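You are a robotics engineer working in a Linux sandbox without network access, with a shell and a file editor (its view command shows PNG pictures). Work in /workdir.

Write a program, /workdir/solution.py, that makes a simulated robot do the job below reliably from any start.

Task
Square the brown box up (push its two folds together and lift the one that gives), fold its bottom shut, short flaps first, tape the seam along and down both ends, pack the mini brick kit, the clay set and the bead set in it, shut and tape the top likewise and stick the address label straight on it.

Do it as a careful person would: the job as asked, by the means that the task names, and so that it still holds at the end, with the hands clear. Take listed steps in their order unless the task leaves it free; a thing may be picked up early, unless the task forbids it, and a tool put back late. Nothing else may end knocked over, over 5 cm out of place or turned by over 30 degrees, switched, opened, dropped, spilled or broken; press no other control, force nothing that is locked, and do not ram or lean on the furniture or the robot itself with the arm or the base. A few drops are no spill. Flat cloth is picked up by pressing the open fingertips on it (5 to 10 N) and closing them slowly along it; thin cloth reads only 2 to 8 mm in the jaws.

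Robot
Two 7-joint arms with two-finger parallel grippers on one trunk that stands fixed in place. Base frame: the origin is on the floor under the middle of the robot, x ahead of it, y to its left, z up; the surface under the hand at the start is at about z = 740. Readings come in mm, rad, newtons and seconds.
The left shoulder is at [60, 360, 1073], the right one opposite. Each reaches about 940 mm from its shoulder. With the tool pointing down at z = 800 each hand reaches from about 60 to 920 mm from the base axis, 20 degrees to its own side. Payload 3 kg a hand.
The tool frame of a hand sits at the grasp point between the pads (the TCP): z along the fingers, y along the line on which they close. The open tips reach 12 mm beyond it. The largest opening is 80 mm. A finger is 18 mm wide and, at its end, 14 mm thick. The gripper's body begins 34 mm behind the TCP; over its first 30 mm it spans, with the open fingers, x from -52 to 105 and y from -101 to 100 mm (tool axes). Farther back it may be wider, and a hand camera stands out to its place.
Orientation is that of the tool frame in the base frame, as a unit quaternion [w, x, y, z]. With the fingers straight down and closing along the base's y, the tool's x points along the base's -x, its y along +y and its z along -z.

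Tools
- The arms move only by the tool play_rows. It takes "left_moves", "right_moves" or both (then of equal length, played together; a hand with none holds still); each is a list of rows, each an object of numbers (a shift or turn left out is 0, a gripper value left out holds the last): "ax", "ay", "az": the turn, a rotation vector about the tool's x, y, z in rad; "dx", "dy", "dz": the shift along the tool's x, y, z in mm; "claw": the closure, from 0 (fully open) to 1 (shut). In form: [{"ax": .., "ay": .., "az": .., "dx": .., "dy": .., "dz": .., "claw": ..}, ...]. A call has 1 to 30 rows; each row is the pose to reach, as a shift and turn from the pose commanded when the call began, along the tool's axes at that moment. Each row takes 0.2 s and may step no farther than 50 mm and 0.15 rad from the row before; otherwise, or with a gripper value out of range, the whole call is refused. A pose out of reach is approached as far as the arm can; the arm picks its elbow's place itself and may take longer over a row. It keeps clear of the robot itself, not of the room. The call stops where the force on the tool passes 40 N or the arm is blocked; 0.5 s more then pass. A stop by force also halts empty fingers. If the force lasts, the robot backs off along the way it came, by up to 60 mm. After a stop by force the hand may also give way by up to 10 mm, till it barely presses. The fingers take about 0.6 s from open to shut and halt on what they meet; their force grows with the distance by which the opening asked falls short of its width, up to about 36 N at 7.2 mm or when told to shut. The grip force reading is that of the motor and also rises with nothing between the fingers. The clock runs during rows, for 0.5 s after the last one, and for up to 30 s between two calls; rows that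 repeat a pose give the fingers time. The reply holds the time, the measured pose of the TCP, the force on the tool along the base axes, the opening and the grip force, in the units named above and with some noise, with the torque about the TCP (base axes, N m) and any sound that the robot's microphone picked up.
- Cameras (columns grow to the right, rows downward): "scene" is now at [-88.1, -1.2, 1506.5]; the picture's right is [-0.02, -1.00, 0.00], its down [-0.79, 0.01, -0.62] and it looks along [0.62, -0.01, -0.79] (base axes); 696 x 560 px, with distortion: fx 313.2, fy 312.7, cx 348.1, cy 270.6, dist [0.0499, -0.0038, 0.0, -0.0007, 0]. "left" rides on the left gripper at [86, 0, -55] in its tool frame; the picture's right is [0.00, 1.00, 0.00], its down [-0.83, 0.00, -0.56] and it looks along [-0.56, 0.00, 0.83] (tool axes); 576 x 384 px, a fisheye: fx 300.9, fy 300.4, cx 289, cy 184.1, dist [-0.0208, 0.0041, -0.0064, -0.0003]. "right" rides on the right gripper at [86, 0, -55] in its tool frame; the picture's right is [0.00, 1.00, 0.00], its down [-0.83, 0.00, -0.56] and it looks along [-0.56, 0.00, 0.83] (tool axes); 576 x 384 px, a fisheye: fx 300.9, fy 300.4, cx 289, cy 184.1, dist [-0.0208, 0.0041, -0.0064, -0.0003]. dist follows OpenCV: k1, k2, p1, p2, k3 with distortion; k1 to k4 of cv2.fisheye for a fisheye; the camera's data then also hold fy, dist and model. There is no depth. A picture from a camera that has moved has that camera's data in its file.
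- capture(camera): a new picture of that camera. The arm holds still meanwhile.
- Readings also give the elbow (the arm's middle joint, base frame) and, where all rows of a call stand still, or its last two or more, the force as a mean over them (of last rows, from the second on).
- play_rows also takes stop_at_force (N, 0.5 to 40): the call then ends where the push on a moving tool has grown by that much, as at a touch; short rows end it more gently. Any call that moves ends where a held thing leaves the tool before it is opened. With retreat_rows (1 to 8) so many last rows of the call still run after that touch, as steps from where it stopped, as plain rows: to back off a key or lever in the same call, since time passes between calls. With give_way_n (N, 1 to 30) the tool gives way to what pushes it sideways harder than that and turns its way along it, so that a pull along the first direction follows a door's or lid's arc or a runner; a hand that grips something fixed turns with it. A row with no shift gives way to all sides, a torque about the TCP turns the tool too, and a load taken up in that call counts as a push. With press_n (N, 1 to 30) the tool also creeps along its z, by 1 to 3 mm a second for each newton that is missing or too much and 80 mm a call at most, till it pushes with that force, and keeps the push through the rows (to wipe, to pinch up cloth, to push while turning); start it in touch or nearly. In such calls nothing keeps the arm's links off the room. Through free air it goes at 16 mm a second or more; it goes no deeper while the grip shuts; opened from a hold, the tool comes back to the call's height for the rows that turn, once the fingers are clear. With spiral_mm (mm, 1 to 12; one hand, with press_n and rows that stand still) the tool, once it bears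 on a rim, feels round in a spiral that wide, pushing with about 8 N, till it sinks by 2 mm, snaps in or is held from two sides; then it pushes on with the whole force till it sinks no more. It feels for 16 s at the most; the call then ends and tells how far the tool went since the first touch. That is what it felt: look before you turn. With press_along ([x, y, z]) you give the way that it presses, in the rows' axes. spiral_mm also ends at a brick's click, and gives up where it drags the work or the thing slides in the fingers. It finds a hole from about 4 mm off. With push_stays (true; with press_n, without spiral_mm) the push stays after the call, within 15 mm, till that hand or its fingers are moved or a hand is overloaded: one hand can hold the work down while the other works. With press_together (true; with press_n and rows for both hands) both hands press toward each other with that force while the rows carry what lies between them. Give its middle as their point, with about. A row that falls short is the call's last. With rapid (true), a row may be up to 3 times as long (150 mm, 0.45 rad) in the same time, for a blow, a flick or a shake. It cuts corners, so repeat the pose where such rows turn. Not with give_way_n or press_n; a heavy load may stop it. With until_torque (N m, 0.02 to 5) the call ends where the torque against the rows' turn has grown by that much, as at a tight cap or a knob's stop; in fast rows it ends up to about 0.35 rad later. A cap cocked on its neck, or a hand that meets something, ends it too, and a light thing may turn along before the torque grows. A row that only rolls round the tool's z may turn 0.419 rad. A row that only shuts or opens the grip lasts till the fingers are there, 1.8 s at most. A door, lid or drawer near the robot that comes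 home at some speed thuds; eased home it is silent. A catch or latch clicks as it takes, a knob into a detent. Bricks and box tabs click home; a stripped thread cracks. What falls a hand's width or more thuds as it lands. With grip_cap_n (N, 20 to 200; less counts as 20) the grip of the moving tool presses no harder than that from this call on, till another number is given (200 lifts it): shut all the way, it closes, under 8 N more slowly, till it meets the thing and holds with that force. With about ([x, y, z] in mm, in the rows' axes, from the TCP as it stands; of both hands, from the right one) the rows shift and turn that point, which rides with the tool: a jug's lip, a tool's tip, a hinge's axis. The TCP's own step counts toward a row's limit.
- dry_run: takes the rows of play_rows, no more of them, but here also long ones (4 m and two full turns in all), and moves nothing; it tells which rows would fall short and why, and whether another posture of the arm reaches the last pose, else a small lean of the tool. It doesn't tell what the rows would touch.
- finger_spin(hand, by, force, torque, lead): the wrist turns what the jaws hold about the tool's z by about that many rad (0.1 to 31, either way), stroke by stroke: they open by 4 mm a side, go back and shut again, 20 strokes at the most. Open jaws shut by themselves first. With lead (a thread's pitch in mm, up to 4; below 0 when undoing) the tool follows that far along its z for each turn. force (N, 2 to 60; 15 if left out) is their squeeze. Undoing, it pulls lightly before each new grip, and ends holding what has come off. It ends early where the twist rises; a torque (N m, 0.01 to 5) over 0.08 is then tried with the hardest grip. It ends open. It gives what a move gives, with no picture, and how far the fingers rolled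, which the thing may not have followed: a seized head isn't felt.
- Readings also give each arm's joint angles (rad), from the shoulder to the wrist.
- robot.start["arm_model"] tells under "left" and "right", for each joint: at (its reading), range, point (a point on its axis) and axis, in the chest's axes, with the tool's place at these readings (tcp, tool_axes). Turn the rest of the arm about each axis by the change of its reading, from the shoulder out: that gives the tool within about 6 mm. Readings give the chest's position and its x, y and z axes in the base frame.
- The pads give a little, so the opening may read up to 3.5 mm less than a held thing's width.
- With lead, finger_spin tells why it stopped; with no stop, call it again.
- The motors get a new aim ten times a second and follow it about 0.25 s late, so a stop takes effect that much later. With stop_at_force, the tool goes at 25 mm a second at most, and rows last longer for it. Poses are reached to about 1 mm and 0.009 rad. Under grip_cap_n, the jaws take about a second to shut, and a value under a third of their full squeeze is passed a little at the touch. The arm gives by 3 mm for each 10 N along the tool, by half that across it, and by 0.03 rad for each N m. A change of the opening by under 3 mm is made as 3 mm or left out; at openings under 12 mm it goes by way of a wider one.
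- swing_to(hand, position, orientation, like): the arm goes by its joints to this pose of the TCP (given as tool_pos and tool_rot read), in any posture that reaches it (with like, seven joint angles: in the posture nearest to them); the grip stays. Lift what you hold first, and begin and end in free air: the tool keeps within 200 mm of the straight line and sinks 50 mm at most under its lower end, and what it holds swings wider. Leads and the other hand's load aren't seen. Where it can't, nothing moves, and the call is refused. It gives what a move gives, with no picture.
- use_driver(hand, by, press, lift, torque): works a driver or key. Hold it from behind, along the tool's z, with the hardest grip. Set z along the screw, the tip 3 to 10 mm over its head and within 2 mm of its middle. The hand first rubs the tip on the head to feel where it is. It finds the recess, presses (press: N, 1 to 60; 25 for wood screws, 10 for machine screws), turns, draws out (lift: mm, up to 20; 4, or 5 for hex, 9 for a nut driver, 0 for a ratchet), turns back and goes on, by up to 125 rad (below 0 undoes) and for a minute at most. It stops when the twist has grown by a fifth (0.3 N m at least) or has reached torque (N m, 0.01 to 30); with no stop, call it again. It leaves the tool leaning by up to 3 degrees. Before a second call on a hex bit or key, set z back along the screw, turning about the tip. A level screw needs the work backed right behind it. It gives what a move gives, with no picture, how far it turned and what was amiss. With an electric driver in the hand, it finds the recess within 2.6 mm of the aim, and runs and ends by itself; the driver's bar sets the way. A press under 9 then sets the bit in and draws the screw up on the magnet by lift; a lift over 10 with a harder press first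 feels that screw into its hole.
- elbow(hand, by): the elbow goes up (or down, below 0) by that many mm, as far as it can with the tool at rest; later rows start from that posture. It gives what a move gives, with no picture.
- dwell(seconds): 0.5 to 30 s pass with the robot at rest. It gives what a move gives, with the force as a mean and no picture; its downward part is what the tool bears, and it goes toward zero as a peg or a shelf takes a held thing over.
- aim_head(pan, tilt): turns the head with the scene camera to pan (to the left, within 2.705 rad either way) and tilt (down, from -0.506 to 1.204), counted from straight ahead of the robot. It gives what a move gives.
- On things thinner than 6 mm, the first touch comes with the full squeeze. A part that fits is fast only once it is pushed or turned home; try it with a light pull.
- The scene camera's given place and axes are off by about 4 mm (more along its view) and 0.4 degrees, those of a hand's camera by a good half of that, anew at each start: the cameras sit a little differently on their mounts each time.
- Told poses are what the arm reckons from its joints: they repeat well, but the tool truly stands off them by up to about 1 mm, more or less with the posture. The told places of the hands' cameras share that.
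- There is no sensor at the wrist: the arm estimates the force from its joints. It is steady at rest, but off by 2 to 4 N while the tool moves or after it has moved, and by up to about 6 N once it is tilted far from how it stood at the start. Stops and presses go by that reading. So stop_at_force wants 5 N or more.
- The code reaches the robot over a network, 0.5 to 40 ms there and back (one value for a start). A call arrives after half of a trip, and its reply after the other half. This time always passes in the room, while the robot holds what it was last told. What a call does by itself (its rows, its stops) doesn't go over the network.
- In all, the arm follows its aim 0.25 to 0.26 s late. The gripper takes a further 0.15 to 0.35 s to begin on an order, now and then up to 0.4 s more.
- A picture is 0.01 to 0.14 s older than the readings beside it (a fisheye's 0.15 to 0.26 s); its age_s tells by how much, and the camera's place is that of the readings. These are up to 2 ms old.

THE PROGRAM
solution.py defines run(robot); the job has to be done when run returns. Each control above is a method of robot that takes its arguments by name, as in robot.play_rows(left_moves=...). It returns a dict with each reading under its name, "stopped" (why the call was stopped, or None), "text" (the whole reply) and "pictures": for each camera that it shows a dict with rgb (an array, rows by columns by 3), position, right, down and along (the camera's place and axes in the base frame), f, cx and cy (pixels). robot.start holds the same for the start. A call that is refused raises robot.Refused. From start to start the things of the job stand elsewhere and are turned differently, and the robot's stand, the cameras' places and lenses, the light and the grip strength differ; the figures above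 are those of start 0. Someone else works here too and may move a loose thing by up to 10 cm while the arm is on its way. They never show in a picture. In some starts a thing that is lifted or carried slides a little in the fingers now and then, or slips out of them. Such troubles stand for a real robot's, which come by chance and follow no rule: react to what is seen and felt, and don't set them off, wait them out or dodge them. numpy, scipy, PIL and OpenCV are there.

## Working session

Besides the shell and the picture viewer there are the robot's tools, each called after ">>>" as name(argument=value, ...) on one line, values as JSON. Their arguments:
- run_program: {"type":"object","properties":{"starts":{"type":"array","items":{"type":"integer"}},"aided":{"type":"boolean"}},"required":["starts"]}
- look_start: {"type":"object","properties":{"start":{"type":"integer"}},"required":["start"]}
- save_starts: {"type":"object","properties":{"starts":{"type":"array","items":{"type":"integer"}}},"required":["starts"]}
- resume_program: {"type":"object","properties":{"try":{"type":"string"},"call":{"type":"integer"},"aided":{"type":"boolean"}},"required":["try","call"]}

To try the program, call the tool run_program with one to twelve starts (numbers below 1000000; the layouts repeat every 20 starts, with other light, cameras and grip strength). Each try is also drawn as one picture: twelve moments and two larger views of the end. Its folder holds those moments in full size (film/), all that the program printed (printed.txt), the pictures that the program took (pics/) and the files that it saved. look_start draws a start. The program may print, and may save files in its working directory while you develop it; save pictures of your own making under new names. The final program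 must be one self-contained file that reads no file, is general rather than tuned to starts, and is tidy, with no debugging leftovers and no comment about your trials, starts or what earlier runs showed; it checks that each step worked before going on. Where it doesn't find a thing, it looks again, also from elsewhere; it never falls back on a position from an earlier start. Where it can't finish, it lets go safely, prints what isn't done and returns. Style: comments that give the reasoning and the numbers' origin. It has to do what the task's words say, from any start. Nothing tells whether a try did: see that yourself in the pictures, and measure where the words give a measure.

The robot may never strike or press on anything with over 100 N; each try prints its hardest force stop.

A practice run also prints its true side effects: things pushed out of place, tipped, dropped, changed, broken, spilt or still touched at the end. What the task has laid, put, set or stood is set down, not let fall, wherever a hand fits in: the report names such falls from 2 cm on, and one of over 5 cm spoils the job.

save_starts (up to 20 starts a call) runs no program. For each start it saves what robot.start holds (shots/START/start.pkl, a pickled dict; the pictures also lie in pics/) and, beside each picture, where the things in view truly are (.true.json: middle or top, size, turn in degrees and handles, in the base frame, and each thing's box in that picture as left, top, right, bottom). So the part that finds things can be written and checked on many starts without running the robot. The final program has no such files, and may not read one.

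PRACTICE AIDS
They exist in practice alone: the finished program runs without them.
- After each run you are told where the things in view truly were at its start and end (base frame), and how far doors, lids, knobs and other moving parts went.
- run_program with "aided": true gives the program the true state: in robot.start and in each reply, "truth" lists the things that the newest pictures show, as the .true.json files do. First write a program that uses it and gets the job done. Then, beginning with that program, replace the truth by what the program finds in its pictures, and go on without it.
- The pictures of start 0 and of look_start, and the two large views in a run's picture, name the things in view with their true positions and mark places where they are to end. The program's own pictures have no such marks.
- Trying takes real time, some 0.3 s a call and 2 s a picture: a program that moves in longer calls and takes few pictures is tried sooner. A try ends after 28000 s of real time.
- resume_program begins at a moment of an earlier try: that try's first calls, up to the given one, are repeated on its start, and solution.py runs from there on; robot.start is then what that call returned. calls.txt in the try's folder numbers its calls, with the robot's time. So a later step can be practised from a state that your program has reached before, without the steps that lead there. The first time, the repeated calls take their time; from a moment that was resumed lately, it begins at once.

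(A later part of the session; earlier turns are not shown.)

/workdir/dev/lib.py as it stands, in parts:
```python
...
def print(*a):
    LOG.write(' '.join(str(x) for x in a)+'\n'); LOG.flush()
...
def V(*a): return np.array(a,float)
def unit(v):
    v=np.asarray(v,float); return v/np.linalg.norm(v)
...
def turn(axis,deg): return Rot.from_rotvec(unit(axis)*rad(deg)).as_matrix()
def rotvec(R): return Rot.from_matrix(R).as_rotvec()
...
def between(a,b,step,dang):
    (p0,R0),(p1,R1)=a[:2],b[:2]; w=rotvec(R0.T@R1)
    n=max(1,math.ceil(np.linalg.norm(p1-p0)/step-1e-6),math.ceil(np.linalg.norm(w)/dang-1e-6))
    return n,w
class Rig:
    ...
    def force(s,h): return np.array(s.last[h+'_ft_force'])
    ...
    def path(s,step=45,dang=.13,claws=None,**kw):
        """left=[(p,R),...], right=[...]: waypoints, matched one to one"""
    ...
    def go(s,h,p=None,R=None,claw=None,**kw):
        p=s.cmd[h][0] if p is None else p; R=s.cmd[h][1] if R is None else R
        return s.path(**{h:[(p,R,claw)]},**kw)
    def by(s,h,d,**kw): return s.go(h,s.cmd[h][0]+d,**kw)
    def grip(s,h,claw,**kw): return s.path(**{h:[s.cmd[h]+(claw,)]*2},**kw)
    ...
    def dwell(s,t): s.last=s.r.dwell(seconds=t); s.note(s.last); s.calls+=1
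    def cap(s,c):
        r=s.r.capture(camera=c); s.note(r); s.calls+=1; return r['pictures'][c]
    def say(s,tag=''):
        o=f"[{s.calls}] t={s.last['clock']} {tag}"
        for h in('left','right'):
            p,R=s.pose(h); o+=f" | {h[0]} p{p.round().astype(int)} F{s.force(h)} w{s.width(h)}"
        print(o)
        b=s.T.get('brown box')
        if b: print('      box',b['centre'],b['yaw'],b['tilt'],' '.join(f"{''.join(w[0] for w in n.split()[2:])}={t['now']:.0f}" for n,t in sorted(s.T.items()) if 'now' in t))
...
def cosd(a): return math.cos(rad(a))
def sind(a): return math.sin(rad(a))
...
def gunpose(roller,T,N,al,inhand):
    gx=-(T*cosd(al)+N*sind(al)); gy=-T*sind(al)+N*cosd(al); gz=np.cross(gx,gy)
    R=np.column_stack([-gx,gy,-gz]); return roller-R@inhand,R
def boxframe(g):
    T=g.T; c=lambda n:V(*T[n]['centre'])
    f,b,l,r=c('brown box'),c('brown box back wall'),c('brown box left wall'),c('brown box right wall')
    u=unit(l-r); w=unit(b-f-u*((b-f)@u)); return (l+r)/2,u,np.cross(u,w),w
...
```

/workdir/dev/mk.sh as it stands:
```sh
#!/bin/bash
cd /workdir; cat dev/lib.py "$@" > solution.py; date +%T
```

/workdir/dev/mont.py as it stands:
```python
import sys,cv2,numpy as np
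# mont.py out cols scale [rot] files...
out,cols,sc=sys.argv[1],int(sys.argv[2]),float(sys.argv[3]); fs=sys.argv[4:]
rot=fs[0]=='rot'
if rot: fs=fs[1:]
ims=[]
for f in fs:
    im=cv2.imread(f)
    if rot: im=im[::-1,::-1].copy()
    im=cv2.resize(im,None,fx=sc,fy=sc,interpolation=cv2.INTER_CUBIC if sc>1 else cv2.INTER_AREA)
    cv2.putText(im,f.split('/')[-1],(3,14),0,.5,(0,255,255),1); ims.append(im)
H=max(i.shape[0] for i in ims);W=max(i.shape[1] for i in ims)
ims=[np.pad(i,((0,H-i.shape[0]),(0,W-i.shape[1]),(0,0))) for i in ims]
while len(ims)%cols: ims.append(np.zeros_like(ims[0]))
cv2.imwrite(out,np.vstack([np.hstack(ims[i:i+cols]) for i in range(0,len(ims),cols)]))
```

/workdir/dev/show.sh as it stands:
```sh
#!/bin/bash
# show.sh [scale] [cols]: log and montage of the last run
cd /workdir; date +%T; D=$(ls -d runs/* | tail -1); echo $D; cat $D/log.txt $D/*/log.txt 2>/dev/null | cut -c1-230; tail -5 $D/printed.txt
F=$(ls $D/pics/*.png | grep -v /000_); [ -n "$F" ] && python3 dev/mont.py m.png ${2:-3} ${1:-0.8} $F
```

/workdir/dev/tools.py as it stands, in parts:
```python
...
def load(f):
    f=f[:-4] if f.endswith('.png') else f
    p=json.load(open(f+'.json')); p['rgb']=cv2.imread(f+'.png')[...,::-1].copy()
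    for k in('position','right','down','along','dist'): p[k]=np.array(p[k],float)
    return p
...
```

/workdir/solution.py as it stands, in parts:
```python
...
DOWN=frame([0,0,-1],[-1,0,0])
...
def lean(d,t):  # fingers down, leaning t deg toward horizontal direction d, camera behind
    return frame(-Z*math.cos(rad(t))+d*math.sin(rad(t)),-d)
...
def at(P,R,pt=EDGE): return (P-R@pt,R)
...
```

>>> resume_program(try="runs/014_start7", call=66, aided=true)

```text
start 7: the program ran to its end; ended at 131 s after 32 calls; force stops 0; side effects: none; picture: runs/015_start7/film.png
truly, at the start (base frame, mm): brown box middle [470.0, -155.0, 742.0], turned -90.0 degrees; mini brick kit middle [314.0, 197.0, 760.0], turned 87.0 degrees; brown box inside top [425.0, -155.0, 828.0], turned -90.0 degrees; clay set middle [426.0, 196.0, 760.0], turned -67.0 degrees; bead set middle [692.0, -53.0, 757.0], turned 8.0 degrees; address label middle [570.0, 120.0, 815.0], turned -90.0 degrees; label feeder middle [596.0, 120.0, 777.0], turned -90.0 degrees; brown box back top flap middle [564.0, -325.0, 752.0], turned to 0.0 degrees (shut 90.0, open 0.0); brown box front top flap middle [564.0, -155.0, 742.0], turned to 0.0 degrees (shut 90.0, open 0.0); brown box left top flap middle [560.0, -120.0, 749.0], turned to 0.0 degrees (shut 90.0, open 0.0); brown box back wall middle [470.0, -325.0, 752.0], turned to 178.0 degrees (shut 90.0, open 0.0); brown box left wall middle [470.0, -120.0, 749.0], turned to 2.0 degrees (shut 90.0, open 0.0); brown box back bottom flap middle [376.0, -325.0, 752.0], turned to 0.0 degrees (shut 90.0, open 0.0); brown box front bottom flap middle [376.0, -155.0, 742.0], turned to 0.0 degrees (shut 90.0, open 0.0); brown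 box left bottom flap middle [380.0, -120.0, 749.0], turned to 0.0 degrees (shut 90.0, open 0.0); box leaflet middle [869.0, -260.0, 873.0], turned -90.0 degrees
truly, at the end (base frame, mm): brown box middle [378.0, -171.0, 876.0], turned -90.0 degrees; mini brick kit middle [314.0, 197.0, 760.0], turned 87.0 degrees; brown box inside top [465.0, -172.0, 921.0], turned -90.0 degrees; clay set middle [424.0, 208.0, 760.0], turned -66.0 degrees; bead set middle [692.0, -53.0, 757.0], turned 8.0 degrees; address label middle [570.0, 120.0, 815.0], turned -90.0 degrees; brown box left bottom flap middle [465.0, -94.0, 917.0], turned to 97.9 degrees (shut 90.0, open 0.0); brown box left wall middle [466.0, -52.0, 876.0], turned to 88.7 degrees (shut 90.0, open 0.0); brown box right bottom flap middle [466.0, -252.0, 919.0], turned to 96.2 degrees (shut 90.0, open 0.0); brown box right wall middle [465.0, -295.0, 876.0], turned to 88.7 degrees (shut 90.0, open 0.0); brown box back bottom flap middle [552.0, -176.0, 970.0], turned to 0.0 degrees (shut 90.0, open 0.0); brown box front bottom flap middle [379.0, -171.0, 970.0], turned to 0.3 degrees (shut 90.0, open 0.0); brown box back wall middle [552.0, -176.0, 876.0], turned to 91.3 degrees (shut 90.0, open 0.0); brown box left top flap middle [466.0, -52.0, 787.0], turned to 1.1 degrees (shut 90.0, open 0.0); brown box right top flap middle [465.0, -295.0, 787.0], turned to -0.0 degrees (shut 90.0, open 0.0); label feeder middle [596.0, 120.0, 777.0], turned -90.0 degrees
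truly, parts that move: brown box back top flap turns from 90 (shut) to 0 (open) degrees: 0 at the start, -1.1 to 0.3 on the way, 0.3 at the end; brown box front top flap turns from 90 (shut) to 0 (open) degrees: 0 at the start, 0 to 0 on the way, 0 at the end; brown box left top flap turns from 90 (shut) to 0 (open) degrees: 0 at the start, 0 to 1.3 on the way, 1.1 at the end; brown box back wall turns from 90 (shut) to 0 (open) degrees: 178 at the start, 90.2 to 178 on the way, 91.3 at the end; brown box left wall turns from 90 (shut) to 0 (open) degrees: 2 at the start, 2 to 89.8 on the way, 88.7 at the end; brown box back bottom flap turns from 90 (shut) to 0 (open) degrees: 0 at the start, 0 to 0 on the way, 0 at the end; brown box front bottom flap turns from 90 (shut) to 0 (open) degrees: 0 at the start, 0 to 0.3 on the way, 0.3 at the end; brown box left bottom flap turns from 90 (shut) to 0 (open) degrees: 0 at the start, 0 to 170.5 on the way, 97.9 at the end
```

```bash
cd /workdir; dev/show.sh 0.8 3
```

```text
19:16:29
runs/015_start7
[1] t=83.5  | l p[ 515   19 1048] F[-0.2  0.6  1.4] w29.9 | r p[ 515 -399 1048] F[-0.7 -2.3 -1.7] w29.9
      box [384.0, -190.0, 876.0] -90.0 90 bbf=0 bw=90 fbf=0 lbf=0 ltf=1 lw=90 rbf=-0 rtf=-0 rw=90
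[ 470.5 -190.   876. ] [-0.  1.  0.] [ 0.  0. -1.] [1. 0. 0.]
[3] t=88.5 ready | l p[470  -5 990] F[-0.3 -1.3 -0.5] w80.1 | r p[ 470 -376  990] F[ 0.  -0.6  0.3] w80.1
      box [383.0, -190.0, 876.0] -89.0 90 bbf=0 bw=91 fbf=0 lbf=1 ltf=1 lw=89 rbf=1 rtf=-0 rw=89
[-0.464, 0.283, 1.232, 2.157, -0.339, 0.915, 0.963] [0.41, -0.328, -0.456, 2.616, -0.187, 0.834, 0.098]
[5] t=90.8 (8, 54) | l p[471 -20 989] F[-1.   2.2  0.4] w79.6 | r p[ 471 -360  990] F[-0.4 -2.9 -0.7] w79.6
      box [383.0, -190.0, 876.0] -89.0 90 bbf=0 btf=-0 bw=91 fbf=0 lbf=10 ltf=1 lw=89 rbf=11 rtf=-0 rw=89
[7] t=93.1 (22, 46) | l p[471 -34 984] F[-0.7  3.1  6.8] w79.6 | r p[ 471 -345  984] F[ 0.8 -3.3  6.4] w79.6
      box [383.0, -190.0, 876.0] -89.0 90 bbf=0 btf=-0 bw=91 fbf=0 lbf=23 ltf=1 lw=89 rbf=25 rtf=-0 rw=89
[9] t=95.4 (33, 30) | l p[471 -47 968] F[ 0.4 -0.7  9.3] w80.1 | r p[ 471 -334  969] F[ 0.2 -2.1  8.3] w80.1
      box [383.0, -190.0, 876.0] -89.0 90 bbf=0 btf=-0 bw=91 fbf=0 lbf=45 ltf=1 lw=89 rbf=45 rtf=-0 rw=89
[11] t=97.7 (37, 12) | l p[470 -52 951] F[-0.7 -4.1  7.9] w80.1 | r p[ 471 -329  951] F[0.8 2.3 7.9] w80.1
      box [383.0, -190.0, 876.0] -89.0 90 bbf=0 btf=-0 bw=91 fbf=0 lbf=68 ltf=1 lw=89 rbf=68 rtf=-0 rw=89
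[13] t=99.8 (37, 0) | l p[470 -53 939] F[ 0.1 -7.1  7.1] w80.1 | r p[ 471 -328  938] F[-2.1  4.3  6.2] w80.1
      box [383.0, -190.0, 876.0] -89.0 90 bbf=0 btf=-0 bw=91 fbf=0 lbf=86 ltf=1 lw=89 rbf=86 rtf=-0 rw=89
[15] t=103.5 released from 90 | l p[ 470  -43 1005] F[-0.5 -2.6  0.5] w80.1 | r p[ 470 -337 1005] F[-0.1 -1.1 -1.1] w80.1
      box [383.0, -190.0, 876.0] -89.0 90 bbf=0 btf=-0 bw=91 fbf=0 lbf=44 ltf=1 lw=89 rbf=44 rtf=-0 rw=89
[19] t=107.7 (35, -12) | l p[471 -50 927] F[-0.2 -4.8  8.1] w80.1 | r p[ 471 -330  926] F[1.5 4.7 6. ] w80.1
      box [383.0, -190.0, 876.0] -89.0 90 bbf=0 btf=-0 bw=91 fbf=0 lbf=114 ltf=1 lw=89 rbf=113 rtf=-0 rw=89
[21] t=109.8 (33, -24) | l p[470 -47 914] F[-0.6 -3.1  8.2] w80.1 | r p[ 471 -333  914] F[-1.   2.5  5.6] w80.1
      box [383.0, -190.0, 876.0] -89.0 90 bbf=0 btf=-0 bw=91 fbf=0 lbf=142 ltf=1 lw=89 rbf=139 rtf=-0 rw=89
[23] t=111.7 (30, -30) | l p[471 -44 907] F[-0.3 -4.4  7.8] w80.1 | r p[ 471 -336  908] F[-0.4  3.5  5.8] w80.1
      box [383.0, -190.0, 876.0] -89.0 90 bbf=0 btf=-0 bw=91 fbf=0 lbf=154 ltf=1 lw=89 rbf=150 rtf=-0 rw=89
[25] t=113.4 (26, -33) | l p[470 -40 904] F[-1.8 -5.6  6.7] w80.1 | r p[ 471 -340  904] F[-0.2  3.1  3.9] w80.1
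      box [383.0, -190.0, 876.0] -89.0 90 bbf=0 btf=-0 bw=91 fbf=0 lbf=162 ltf=1 lw=89 rbf=160 rtf=-0 rw=89
[27] t=115.2 (22, -35) | l p[470 -36 902] F[-0.4 -4.7  5.4] w80.1 | r p[ 471 -344  901] F[0.4 4.1 3.3] w80.1
      box [383.0, -190.0, 876.0] -89.0 90 bbf=0 btf=-0 bw=91 fbf=0 lbf=170 ltf=1 lw=89 rbf=168 rtf=-0 rw=89
[29] t=119.4 released | l p[ 470  -43 1005] F[-0.1  0.   0.4] w80.1 | r p[ 470 -338 1005] F[ 0.  -0.5 -0.6] w80.1
      box [378.0, -171.0, 876.0] -90.0 90 bbf=0 btf=0 bw=91 fbf=0 lbf=98 ltf=1 lw=89 rbf=96 rtf=-0 rw=89
[32] t=130.8 later | l p[ 471    7 1065] F[ 0.2 -0.6  0.6] w80.1 | r p[ 471 -388 1065] F[-0.1 -0.9 -0.9] w80.1
      box [378.0, -171.0, 876.0] -90.0 90 bbf=0 btf=0 bw=91 fbf=0 lbf=98 ltf=1 lw=89 rbf=96 rtf=-0 rw=89
```

```bash
cd /workdir; cat > dev/kin.py <<'E'
import pickle,sys
sys.path.insert(0,'/workdir/dev')
from lib import *
from builtins import print
S=pickle.load(open('/workdir/shots/7/start.pkl','rb'))
def rod(a,t):
    K=np.array([[0,-a[2],a[1]],[a[2],0,-a[0]],[-a[1],a[0],0]]); return np.eye(3)+math.sin(t)*K+(1-math.cos(t))*K@K
class Arm:
    def __init__(s,h,start=S):
        m=start['arm_model'][h]; s.h=h; C=np.array(start['chest axes']).T; c=np.array(start['chest position'])
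        s.q0=np.array(m['at']); s.lo,s.hi=np.array(m['range']).T; s.P=np.array(m['point'])@C.T+c; s.A=np.array([unit(a) for a in m['axis']])@C.T
        s.tcp=C@m['tcp']+c; s.R0=C@np.array(m['tool_axes']).T
    def fk(s,q):
        R=np.eye(3); t=np.zeros(3); P=[];A=[]
        for i in range(7):
            P.append(R@s.P[i]+t); A.append(R@s.A[i]); r=rod(s.A[i],q[i]-s.q0[i]); t=t+R@(s.P[i]-r@s.P[i]); R=R@r
        return R@s.tcp+t,R@s.R0,np.array(P),np.array(A)
    def ik(s,p,R,q,n=60,centre=.15):
        q=np.array(q,float); mid=(s.lo+s.hi)/2; half=(s.hi-s.lo)/2
        for it in range(n):
            pp,RR,P,A=s.fk(q); e=np.r_[(p-pp)/300,rotvec(R@RR.T)]
            J=np.vstack([np.cross(A,pp-P).T/300,A.T]); Ji=J.T@np.linalg.inv(J@J.T+1e-3*np.eye(6))
            x=(q-mid)/half; gq=-centre*(x**5*3+.1*x)*(it<n-8)
            d=Ji@e+(np.eye(7)-Ji@J)@gq; d*=min(1,.4/np.abs(d).max()); q=np.clip(q+d,s.lo,s.hi)
            if np.abs(d).max()<2e-4: break
        pp,RR,P,A=s.fk(q); return q,np.linalg.norm(p-pp)+300*np.linalg.norm(rotvec(R@RR.T))
    def margin(s,q): return np.minimum(q-s.lo,s.hi-q).min()
    def follow(s,poses,q,n=20):
        Q=[];worst=0
        for p,R in poses:
            q,e=s.ik(p,R,q,n if Q else 80); Q.append(q); worst=max(worst,e)
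        return np.array(Q),worst
ARM={h:Arm(h) for h in('left','right')}
def dense(poses,step=40,dang=.15):
    out=[poses[0][:2]]
    for a,b in zip(poses,poses[1:]):
        n,w=between(a,b,step,dang)
        out+=[(a[0]+(b[0]-a[0])*j/n,a[1]@Rot.from_rotvec(w*j/n).as_matrix()) for j in range(1,n+1)]
    return out
def check(h,poses,q=None,tag=''):
    a=ARM[h]; Q,e=a.follow(dense(poses),a.q0 if q is None else q); m=np.minimum(Q-a.lo,a.hi-Q)
    el=np.array([a.fk(q)[2][3] for q in Q])
    with np.printoptions(precision=2): print(f'{tag} {h} err {e:.1f} margins',m.min(0),'jump %.2f'%np.abs(np.diff(Q,axis=0)).max() if len(Q)>1 else '','elbow z %d'%el[:,2].min(),'q',Q[0],Q[-1])
    return Q
if __name__=='__main__':
    p,R,_,_=ARM['right'].fk([1.187,-0.853,-1.41,2.346,-0.01,1.079,-1.658]); print(p)
    p,R,_,_=ARM['left'].fk([-1.019,1.112,1.602,2.335,-0.749,0.51,-0.611]); print(p)
    # taping for seam headings and grip tilts
    for top in(930,845):
      for yaw in(90,135,180):
        for tilt in(0,30,50):
            T=V(cosd(yaw),sind(yaw),0); c=V(470,-190,top)
            G=turn(Y,tilt)  # hand in gun-aligned tool frame
            def gp(r,T,N,al):
                p,R=gunpose(r,T,N,al,V(-186.5,-33.5,0)); return p,R@turn(Y,-tilt)
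            poses=[gp(c-T*136-Z*55,Z,-T,30),gp(c-T*136+Z*12,Z,-T,30),gp(c+Z*12,T,Z,90),gp(c+T*136+Z*12,T,Z,50),gp(c+T*136-Z*55,-Z,T,110),gp(c+T*136-Z*55,-Z,T,145)]
            if tilt==50 and yaw==90 and top==930: print(poses[2])
            check('right',poses,tag=f'{top} {yaw} {tilt}')
E
time python3 dev/kin.py
```

```text
[ 514.1 -398.9 1047.9]
[ 514.7   18.9 1048.2]
930 90 0 right err 180.9 margins [1.56 0.07 1.15 0.   0.   1.22 0.  ] jump 0.79 elbow z 1044 q [-1.31 -1.42  1.72  3.04 -2.86  1.23  1.92] [ 0.81  0.06  0.22  2.45 -2.03  1.27 -1.17]
930 90 30 right err 0.2 margins [1.95 0.48 1.23 0.21 0.64 0.59 1.67] jump 0.22 elbow z 1169 q [ 0.81 -1.24 -1.63  2.76 -2.22  0.17 -1.78] [ 0.73  0.06  0.29  2.26 -1.41  1.14 -1.59]
(array([ 470. , -223.5, 1128.5]), array([[ 0.8, -0. ,  0.6],
       [-0. , -1. , -0. ],
       [ 0.6,  0. , -0.8]]))
930 90 50 right err 837.8 margins [1.36 0.   1.33 0.49 0.16 0.   1.74] jump 0.53 elbow z 1076 q [ 0.04  0.   -0.79  2.55 -1.83 -0.58 -1.61] [-1.3  -1.26  1.53  1.35 -2.68 -0.58  0.33]
930 135 0 right err 171.6 margins [2.31 0.   0.69 0.07 0.   0.83 0.87] jump 0.50 elbow z 977 q [-0.52  0.22  0.23  2.32  1.96  1.26  1.06] [-0.02 -1.59  1.68  2.95  2.86  0.62  0.96]
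930 135 30 right err 0.2 margins [2.47 0.39 0.85 0.28 0.43 0.26 0.46] jump 0.28 elbow z 1110 q [-0.08  0.18 -0.19  2.16  1.41  1.12  1.48] [-0.07 -1.11  1.46  2.74  2.42  0.1   1.28]
930 135 50 right err 301.3 margins [1.88 0.   0.95 0.22 1.41 1.34 0.  ] jump 0.51 elbow z 996 q [ 0.52  0.31 -0.83  2.    1.15  1.3   1.7 ] [-0.1  -1.69  1.45  2.82  1.46  0.83  2.08]
930 180 0 right err 738.5 margins [1.48 0.   0.   0.   0.   0.   0.6 ] jump 3.94 elbow z 1096 q [-0.23  0.68  0.22  1.63  1.43  1.53  1.38] [-1.33  1.73 -2.86  3.04 -2.86 -0.58 -0.65]
930 180 30 right err 721.0 margins [0.   0.   0.   0.   1.53 0.   0.  ] jump 2.33 elbow z 945 q [ 0.25  0.73 -0.39  1.35  1.25  1.73  1.54] [ 2.86 -1.73  2.86  3.04  0.16  3.12  2.08]
930 180 50 right err 703.1 margins [0.   0.   0.   0.   1.66 0.   0.  ] jump 1.80 elbow z 945 q [ 0.43  0.88 -0.68  1.1   1.15  1.9   1.6 ] [ 2.86 -1.58  2.86  3.04  0.88  3.12  2.08]
845 90 0 right err 305.3 margins [1.41 0.41 0.84 0.   0.   1.14 0.26] jump 1.04 elbow z 1137 q [-1.37 -0.11  1.04  3.04 -2.86  1.52  0.66] [-0.83 -0.98  1.81  2.36 -1.67  0.57 -0.78]
845 90 30 right err 0.4 margins [1.81 0.27 0.94 0.16 0.36 0.77 1.77] jump 0.25 elbow z 1081 q [ 0.87 -1.45 -1.92  2.71 -2.5   0.25 -1.84] [ 0.89  0.23  0.13  2.26 -1.5   1.12 -1.4 ]
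845 90 50 right err 843.7 margins [0.   0.   0.   0.43 0.   0.   0.76] jump 1.49 elbow z 1057 q [-1.91  0.6   1.15  2.6  -1.93 -0.31 -1.85] [-1.32 -1.33  1.69  1.42 -2.68 -0.58  0.45]
845 135 0 right err 59.1 margins [0.4  0.21 0.61 0.   0.   1.52 1.08] jump 0.71 elbow z 1037 q [-0.79  0.48  0.5   2.26  1.9   1.2   0.86] [ 2.   -1.33 -1.92  3.01  2.69  1.11 -1.87]
845 135 30 right err 0.4 margins [2.59 0.23 0.66 0.19 0.18 0.25 0.53] jump 0.41 elbow z 1046 q [-0.21  0.35 -0.05  2.15  1.49  1.09  1.31] [-0.17 -1.32  1.77  2.74  2.68  0.23  1.36]
845 135 50 right err 373.6 margins [2.07 0.   0.73 0.18 1.29 0.81 0.  ] jump 0.38 elbow z 979 q [ 0.36  0.44 -0.65  2.02  1.24  1.23  1.56] [-0.15 -1.21  1.73  2.81  1.56  0.29  2.08]
845 180 0 right err 483.2 margins [0.06 0.   0.   0.   0.98 0.   0.72] jump 2.46 elbow z 986 q [-0.23  0.84  0.22  1.57  1.4   1.51  1.28] [ 0.59 -1.21 -2.04  3.04 -0.26  0.87  0.58]
845 180 30 right err 888.2 margins [0.   0.   0.   0.   1.43 0.   0.  ] jump 2.47 elbow z 945 q [ 0.19  0.84 -0.29  1.36  1.22  1.65  1.44] [ 2.86 -1.73  2.86  3.04  0.5   3.12  2.08]
845 180 50 right err 664.5 margins [0. 0. 0. 0. 0. 0. 0.] jump 3.70 elbow z 945 q [ 0.4   0.94 -0.58  1.17  1.11  1.77  1.51] [ 2.86  1.55 -1.69  3.04  2.28  1.12  1.04]
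real	0m2.280s
user	0m2.302s
sys	0m0.075s
```

```bash
cd /workdir; cat runs/012_start7/solution.py | sed -n '/^def run/,$p'; tail -3 runs/015_start7/calls.txt | cut -c1-200; cat > /tmp/k.py <<'E'
import sys; sys.path.insert(0,'/workdir/dev')
from kin import *
c=V(465.5,-173.5,876); hz=927
def tip(s,a,b,t=20): return at(V(c[0]+s*(88.5-a),c[1],hz+b),lean(-s*X,t))
q={'left':[-0.464, 0.283, 1.232, 2.157, -0.339, 0.915, 0.963],'right':[0.41, -0.328, -0.456, 2.616, -0.187, 0.834, 0.098]}
check('left',[(V(471,7,1065),DOWN),(V(520,-50,1100),turn(Z,-90)@DOWN),tip(1,-20,130),tip(1,-5,60),tip(1,45,0)],q['left'])
check('right',[(V(471,-388,1065),DOWN),tip(-1,-20,130),tip(-1,-5,60),tip(-1,45,0)],q['right'])
E
python3 /tmp/k.py
```

```text
def run(robot):
    g=Rig(robot); G=V(479,-596,769); Rg=turn(Z,10); W=lambda x,y,z:G+Rg@V(x,y,z)
    def say(t): g.say(t); print('      tq',np.array2string(torque(g,'right'),precision=2),g.last['right_finger_force'],g.T.get('red tape gun',{}).get('centre'),g.T.get('red tape gun',{}).get('tilt'),np.array2string(V(*g.last['right_joint angles']),precision=2))
    R=Rg@DOWN
    g.path(right=[(W(-45,-17,120),R,.4)],left=[(V(470,-120,900),lean(-Y,0),0)])
    g.path(right=[(W(-45,-17,0),R,.4)],left=[(V(470,-120,775),lean(-Y,0),0)],step=25); say('down')
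    g.grip('right',1); say('grip')
    g.by('right',V(0,0,150),step=15); say('lift'); g.cap('left')
    g.go('left',V(470,-120,763),step=3); 
    for i in range(6):
        if g.force('left')[2]>12: break
        g.by('left',V(0,0,-1.5))
    IH=V(-186.5,-33.5,0); P=lambda x,z,al:gunpose(V(x,-300,z),-X,Z,al,IH)
    g.path(right=[P(570,850,50)]); say('turned'); g.cap('left'); g.cap('scene')
    g.path(right=[P(570,785,50)],step=15); say('near'); f0=g.force('right')
    z=785
    while z>740:
        z-=3; g.path(right=[P(570,z,50)]); 
        if g.force('right')[2]-f0[2]>7: break
    say(f'pressed {z}'); g.cap('left')
    g.path(right=[P(520,z,50)],step=6); say('50')
    g.path(right=[P(460,z,50)],step=6); say('110'); g.cap('left')
    g.path(right=[P(430,z+40,50)],step=6); say('lifted'); g.cap('left')
    for al in(80,110,130):
        g.path(right=[P(430-(al-50)/10,z+40,al)],step=20); say(f'al {al}'); g.cap('left')
    g.path(right=[P(390,z+60,130)],step=6); say('pull'); g.cap('left'); g.cap('scene')
96 119.4 s capture
97 120.3 s play_rows
98 130.8 s dwell
 left err 31.3 margins [2.19 0.53 1.83 0.16 2.68 1.2  1.33] jump 0.41 elbow z 1115 q [-0.33 -0.02  1.03  2.1   0.02  1.06  0.69] [ 0.52  0.84  0.42  1.19 -0.05  1.39 -2.28]
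 right err 0.0 margins [2.58 0.83 1.87 0.07 2.33 0.84 1.59] jump 0.23 elbow z 1328 q [ 0.22 -0.42 -0.27  2.51 -0.13  1.05  0.04] [-0.28 -0.43  0.99  2.89  0.53  0.26  0.21]
```

```bash
cd /workdir; cat > /tmp/k.py <<'E'
import sys; sys.path.insert(0,'/workdir/dev')
from kin import *
rng=np.random.default_rng(0)
a=ARM['right']
def best(h,poses,seeds=5):
    a=ARM[h]; D=dense(poses,60,.2); out=[]
    for k in range(seeds):
        q=a.q0 if k==0 else a.lo+(a.hi-a.lo)*(.5+.35*rng.uniform(-1,1,7))
        q,e=a.ik(*D[0],q,100)
        if e>1: continue
        Q,e=a.follow(D,q,25); m=np.minimum(Q-a.lo,a.hi-Q).min(0); el=min(a.fk(q)[2][3][2] for q in Q)
        if e<2 and np.abs(np.diff(Q,axis=0)).max()<.6: out.append((m.min(),m.argmin(),el,Q[0],Q[-1]))
    return max(out,key=lambda o:o[0]) if out else None
for yaw in(90,135,180,-90,0,45):
  for tilt in(30,50,65):
    o=f'yaw {yaw} tilt {tilt}'
    for top in(930,845):
        T=V(cosd(yaw),sind(yaw),0); c=V(500,-180,top)
        def gp(r,T,N,al):
            p,R=gunpose(r,T,N,al,V(-186.5,-33.5,0)); return p,R@turn(Z,180)@turn(Y,tilt)
        poses=[gp(c-T*136-Z*55,Z,-T,25),gp(c-T*136+Z*12,Z,-T,25),gp(c+Z*12,T,Z,90),gp(c+T*136+Z*12,T,Z,45),gp(c+T*136-Z*55,-Z,T,120),gp(c+T*136-Z*55,-Z,T,145)]
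        b=best('right',poses)
        with np.printoptions(precision=1): o+=' | '+(f'{b[0]:.2f} j{b[1]+1} el {b[2]:.0f} {b[3]}' if b else 'no')
    print(o)
E
time python3 /tmp/k.py
```

```text
yaw 90 tilt 30 | 0.26 j4 el 1190 [-0.4 -0.4  0.2  2.8  2.2  0.5 -1.9] | no
yaw 90 tilt 50 | 0.29 j4 el 1182 [-0.2 -0.4  0.   2.7  1.4  0.5 -1.2] | 0.26 j4 el 1148 [ 1.2 -0.8 -1.3  2.8  1.1 -0.2 -1.4]
yaw 90 tilt 65 | 0.40 j4 el 1163 [-0.7 -0.4  0.4  2.6  1.   0.8 -0.9] | 0.29 j4 el 1131 [-0.1 -0.2 -0.1  2.7  1.1  0.5 -1.1]
yaw 135 tilt 30 | 0.27 j2 el 1084 [-0.2  0.2 -0.   2.1  1.4  1.  -1.7] | 0.11 j2 el 1014 [-0.3  0.3  0.2  2.1  1.5  0.9 -1.9]
yaw 135 tilt 50 | 0.19 j4 el 1268 [ 1.7 -0.9 -1.7  2.1 -0.1  0.7 -0.7] | 0.17 j4 el 1132 [-1.   0.5  0.9  2.1  0.6  0.7 -1.3]
yaw 135 tilt 65 | 0.33 j4 el 1305 [ 0.1  0.3 -0.3  1.8  0.7  1.2 -1.2] | 0.30 j4 el 1213 [ 1.9 -1.  -1.8  1.9 -0.5  0.9 -0.5]
yaw 180 tilt 30 | no | no
yaw 180 tilt 50 | no | no
yaw 180 tilt 65 | no | no
yaw -90 tilt 30 | no | no
yaw -90 tilt 50 | no | 0.37 j2 el 1119 [ 0.5  1.   0.4  1.  -0.   2.  -2.1]
yaw -90 tilt 65 | no | no
yaw 0 tilt 30 | no | no
yaw 0 tilt 50 | no | no
yaw 0 tilt 65 | no | no
yaw 45 tilt 30 | no | no
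yaw 45 tilt 50 | no | no
yaw 45 tilt 65 | no | no
real	0m11.636s
user	0m11.739s
sys	0m0.051s
```

```bash
cd /workdir; ls runs/012_start7/pics/*.png runs/013_start7/pics/*.png runs/003_start7/pics/*.png runs/004_start7/pics/*.png | xargs -n1 basename | tr '\n' ' '; python3 dev/mont.py m.png 3 0.75 rot $(ls runs/012_start7/pics/*left.png | tail -n +2 | head -6)
```

```text
000_left.png 000_right.png 000_scene.png 003_right.png 005_right.png 008_right.png 010_right.png 012_right.png 016_right.png 018_right.png 019_scene.png 021_left.png 000_left.png 000_right.png 000_scene.png 003_right.png 006_right.png 008_right.png 010_right.png 014_right.png 016_right.png 021_right.png 024_right.png 028_right.png 000_left.png 000_right.png 000_scene.png 006_left.png 014_left.png 015_scene.png 026_left.png 030_left.png 032_left.png 034_left.png 037_left.png 039_left.png 041_left.png 042_scene.png 037_scene.png 048_scene.png 067_scene.png 
```

View /workdir/m.png

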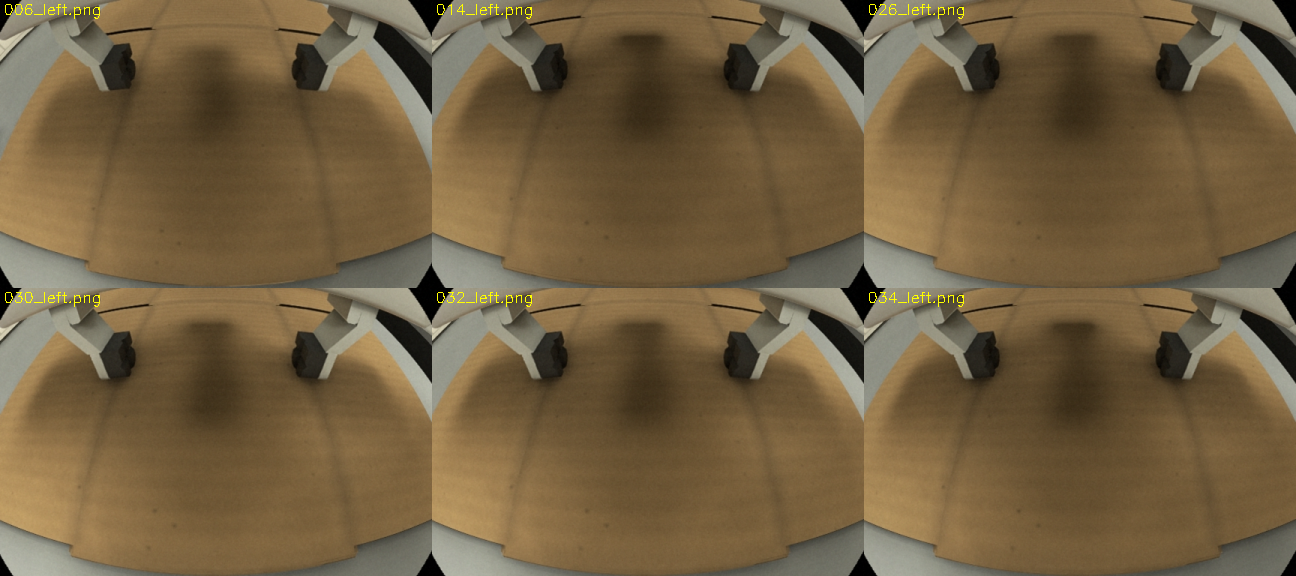

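```bash
cd /workdir; python3 dev/mont.py m.png 3 0.75 runs/003_start7/pics/0{05,08,10,12}_right.png runs/004_start7/pics/0{03,06,08,10,14}_right.png
```

```text
(no output)
```

View /workdir/m.png

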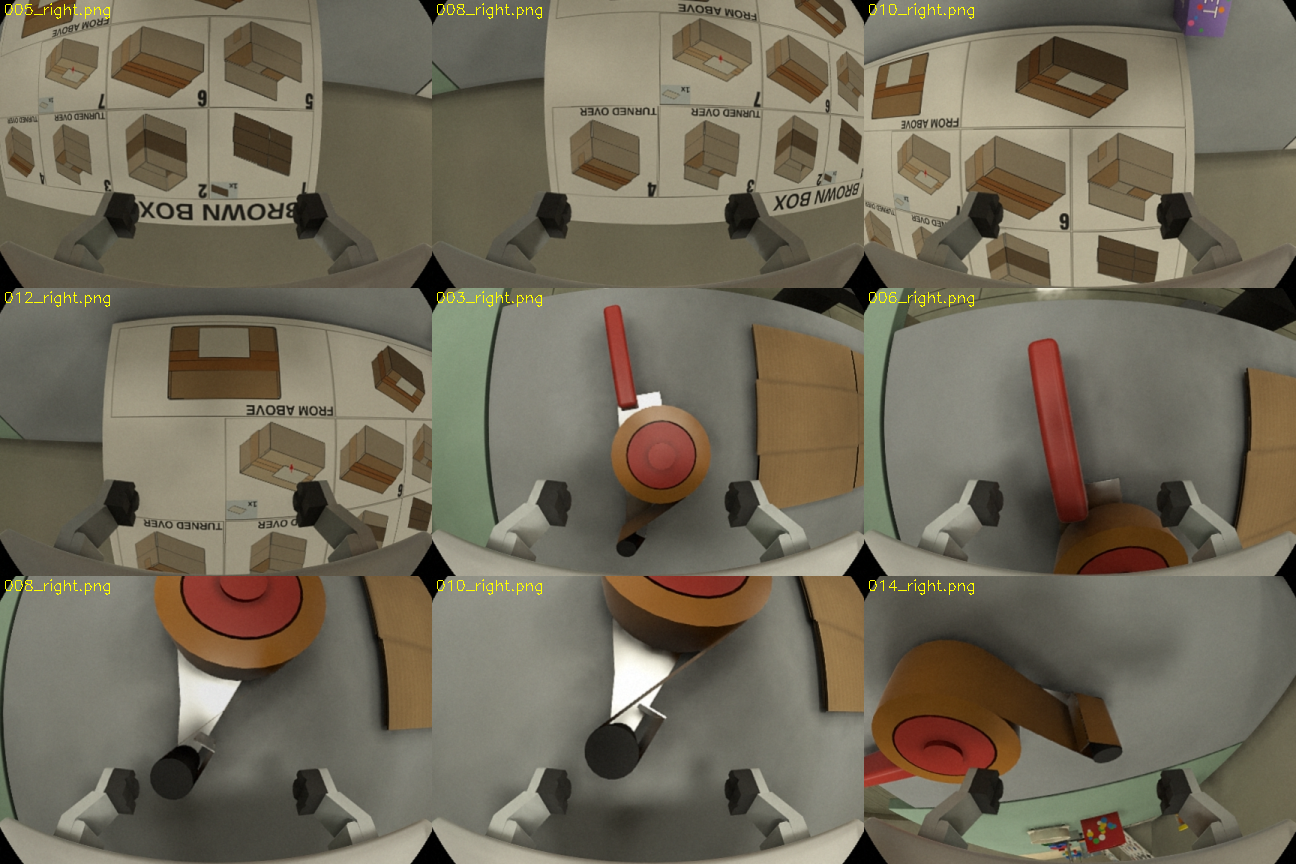

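```bash
cd /workdir; python3 dev/mont.py m.png 2 1 runs/004_start7/pics/0{16,21,24,28}_right.png
```

```text
(no output)
```

View /workdir/m.png

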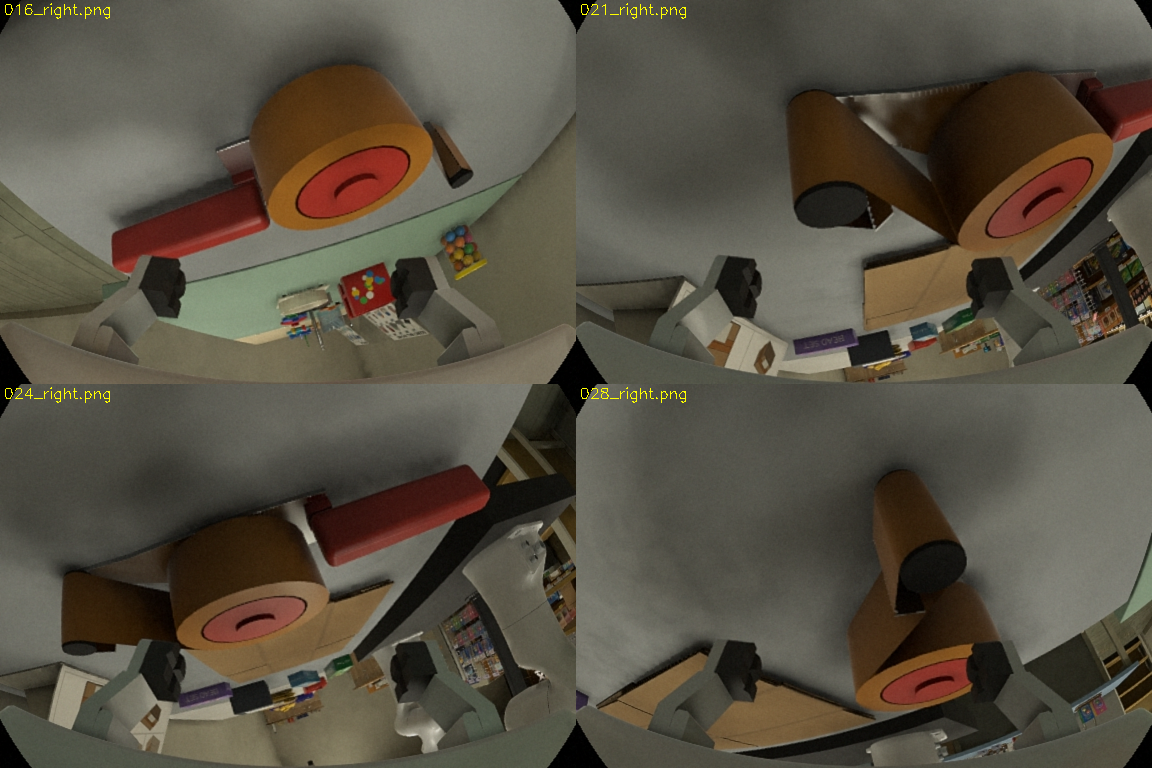

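```bash
cd /workdir; cat >> dev/lib.py <<'E'
def joints(g): print('      q',*(np.array2string(V(*g.last[h+'_joint angles']),precision=2) for h in('left','right')))
def gunpose2(roller,T,N,al,inhand,G):
    """inhand: roller from TCP in gun axes; G: tool axes in gun axes"""
    gx=-(T*cosd(al)+N*sind(al)); gy=-T*sind(al)+N*cosd(al); Rg=np.column_stack([gx,gy,np.cross(gx,gy)])
    return roller-Rg@inhand,Rg@G
E
cat > dev/e8.py <<'E'
def run(robot):
    g=Rig(robot); g.cap('scene'); g.say()
    c,u,v,w=boxframe(g); print(c,u,v,w); hz=c[2]+51
    def tip(s,a,b,t=20): return at(c+s*w*(88.5-a)+Z*(51+b),lean(-s*w,t))+(0.2,)
    def run(L,**kw): return g.path(left=[tip(1,*x) for x in L],right=[tip(-1,*x) for x in L],**kw)
    g.go('left',V(520,-50,1100),turn(Z,-90)@DOWN)
    run([(-25,130),(-6,60)]); g.dwell(.5); g.say('ready'); joints(g)
    for P in((10,57),(28,46),(42,25),(46,8),(46,1)):
        run([P],step=5); g.say(f'{P}')
    g.cap('scene')
    run([(44,20),(20,55),(-20,130)],step=10); g.say('released')
    c,u,v,w=boxframe(g)
    RL=lean(-u,0)
    G=V(479,-596,769); Rg=turn(Z,10); W=lambda x,y,z:G+Rg@V(x,y,z); GR=DOWN@turn(Z,180)@turn(Y,30)
    g.path(left=[(c+u*70+Z*190,RL,0)],right=[(V(420,-480,1050),turn(Z,90)@DOWN,.4)])
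    g.go('left',c+u*70+Z*110,step=20);g.say(); g.go('left',c+u*70+Z*70,step=6); g.say()
    for i in range(8):
        g.by('left',V(0,0,-2)); g.say()
        if g.force('left')[2]>26: break
    g.path(right=[(W(-90,-17,140),Rg@GR,.4)])
    g.path(right=[(W(-65,-17,40),Rg@GR,.4),(W(-45,-17,6),Rg@GR,.4)],step=15); g.say('at handle'); joints(g)
    g.grip('right',1); g.by('right',V(0,0,150),step=15); g.say('lift'); g.cap('scene')
    IH=V(186.5,-33.5,-6)
    P=lambda a,b,al:gunpose2(c+u*a+Z*(52.75+b),u,Z,al,IH,GR)
    g.path(right=[P(-170,-50,115)]); g.say('poised'); joints(g); g.cap('scene'); g.cap('left'); g.cap('right')
E
dev/mk.sh dev/e8.py
```

```text
19:19:56
```

>>> resume_program(try="runs/015_start7", call=98, aided=true)

```text
start 7: the program ran to its end; ended at 177 s after 31 calls; force stops 0; side effects: order box back bottom is still touched; order box front bottom is still touched; order gun is still touched; picture: runs/016_start7/film.png
truly, at the start (base frame, mm): brown box middle [470.0, -155.0, 742.0], turned -90.0 degrees; mini brick kit middle [314.0, 197.0, 760.0], turned 87.0 degrees; brown box inside top [425.0, -155.0, 828.0], turned -90.0 degrees; clay set middle [426.0, 196.0, 760.0], turned -67.0 degrees; bead set middle [692.0, -53.0, 757.0], turned 8.0 degrees; address label middle [570.0, 120.0, 815.0], turned -90.0 degrees; label feeder middle [596.0, 120.0, 777.0], turned -90.0 degrees; brown box back top flap middle [564.0, -325.0, 752.0], turned to 0.0 degrees (shut 90.0, open 0.0); brown box front top flap middle [564.0, -155.0, 742.0], turned to 0.0 degrees (shut 90.0, open 0.0); brown box left top flap middle [560.0, -120.0, 749.0], turned to 0.0 degrees (shut 90.0, open 0.0); brown box back wall middle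 [470.0, -325.0, 752.0], turned to 178.0 degrees (shut 90.0, open 0.0); brown box left wall middle [470.0, -120.0, 749.0], turned to 2.0 degrees (shut 90.0, open 0.0); brown box back bottom flap middle [376.0, -325.0, 752.0], turned to 0.0 degrees (shut 90.0, open 0.0); brown box front bottom flap middle [376.0, -155.0, 742.0], turned to 0.0 degrees (shut 90.0, open 0.0); brown box left bottom flap middle [380.0, -120.0, 749.0], turned to 0.0 degrees (shut 90.0, open 0.0); box leaflet middle [869.0, -260.0, 873.0], turned -90.0 degrees
truly, at the end (base frame, mm): brown box middle [391.0, -172.0, 876.0], turned -90.0 degrees; mini brick kit middle [314.0, 197.0, 760.0], turned 87.0 degrees; brown box inside top [478.0, -172.0, 921.0], turned -90.0 degrees; clay set middle [424.0, 208.0, 760.0], turned -66.0 degrees; bead set middle [692.0, -53.0, 757.0], turned 8.0 degrees; address label middle [570.0, 120.0, 815.0], turned -90.0 degrees; brown box left bottom flap middle [477.0, -97.0, 917.0], turned to 97.5 degrees (shut 90.0, open 0.0); red tape gun middle [470.0, -459.0, 973.0], turned 84.0 degrees; brown box front bottom flap middle [435.0, -172.0, 927.0], turned to 90.4 degrees (shut 90.0, open 0.0); brown box left wall middle [479.0, -54.0, 876.0], turned to 87.7 degrees (shut 90.0, open 0.0); brown box back bottom flap middle [522.0, -179.0, 927.0], turned to 90.4 degrees (shut 90.0, open 0.0); brown box back wall middle [565.0, -179.0, 876.0], turned to 92.3 degrees (shut 90.0, open 0.0); brown box right bottom flap middle [480.0, -255.0, 919.0], turned to 95.8 degrees (shut 90.0, open 0.0); brown box left top flap middle [479.0, -53.0, 786.0], turned to -0.6 degrees (shut 90.0, open 0.0); brown box front top flap middle [392.0, -172.0, 783.0], turned to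 0.4 degrees (shut 90.0, open 0.0); brown box right wall middle [478.0, -297.0, 876.0], turned to 87.7 degrees (shut 90.0, open 0.0)
truly, parts that move: brown box back top flap turns from 90 (shut) to 0 (open) degrees: 0 at the start, -0.8 to 4.3 on the way, 3.9 at the end; brown box front top flap turns from 90 (shut) to 0 (open) degrees: 0 at the start, -0.4 to 1.3 on the way, 0.4 at the end; brown box left top flap turns from 90 (shut) to 0 (open) degrees: 0 at the start, -0.6 to 1.3 on the way, -0.6 at the end; brown box back wall turns from 90 (shut) to 0 (open) degrees: 178 at the start, 90.4 to 178 on the way, 92.3 at the end; brown box left wall turns from 90 (shut) to 0 (open) degrees: 2 at the start, 2 to 89.6 on the way, 87.7 at the end; brown box back bottom flap turns from 90 (shut) to 0 (open) degrees: 0 at the start, 0 to 90.4 on the way, 90.4 at the end; brown box front bottom flap turns from 90 (shut) to 0 (open) degrees: 0 at the start, 0 to 90.4 on the way, 90.4 at the end; brown box left bottom flap turns from 90 (shut) to 0 (open) degrees: 0 at the start, 0 to 170.5 on the way, 97.5 at the end
```

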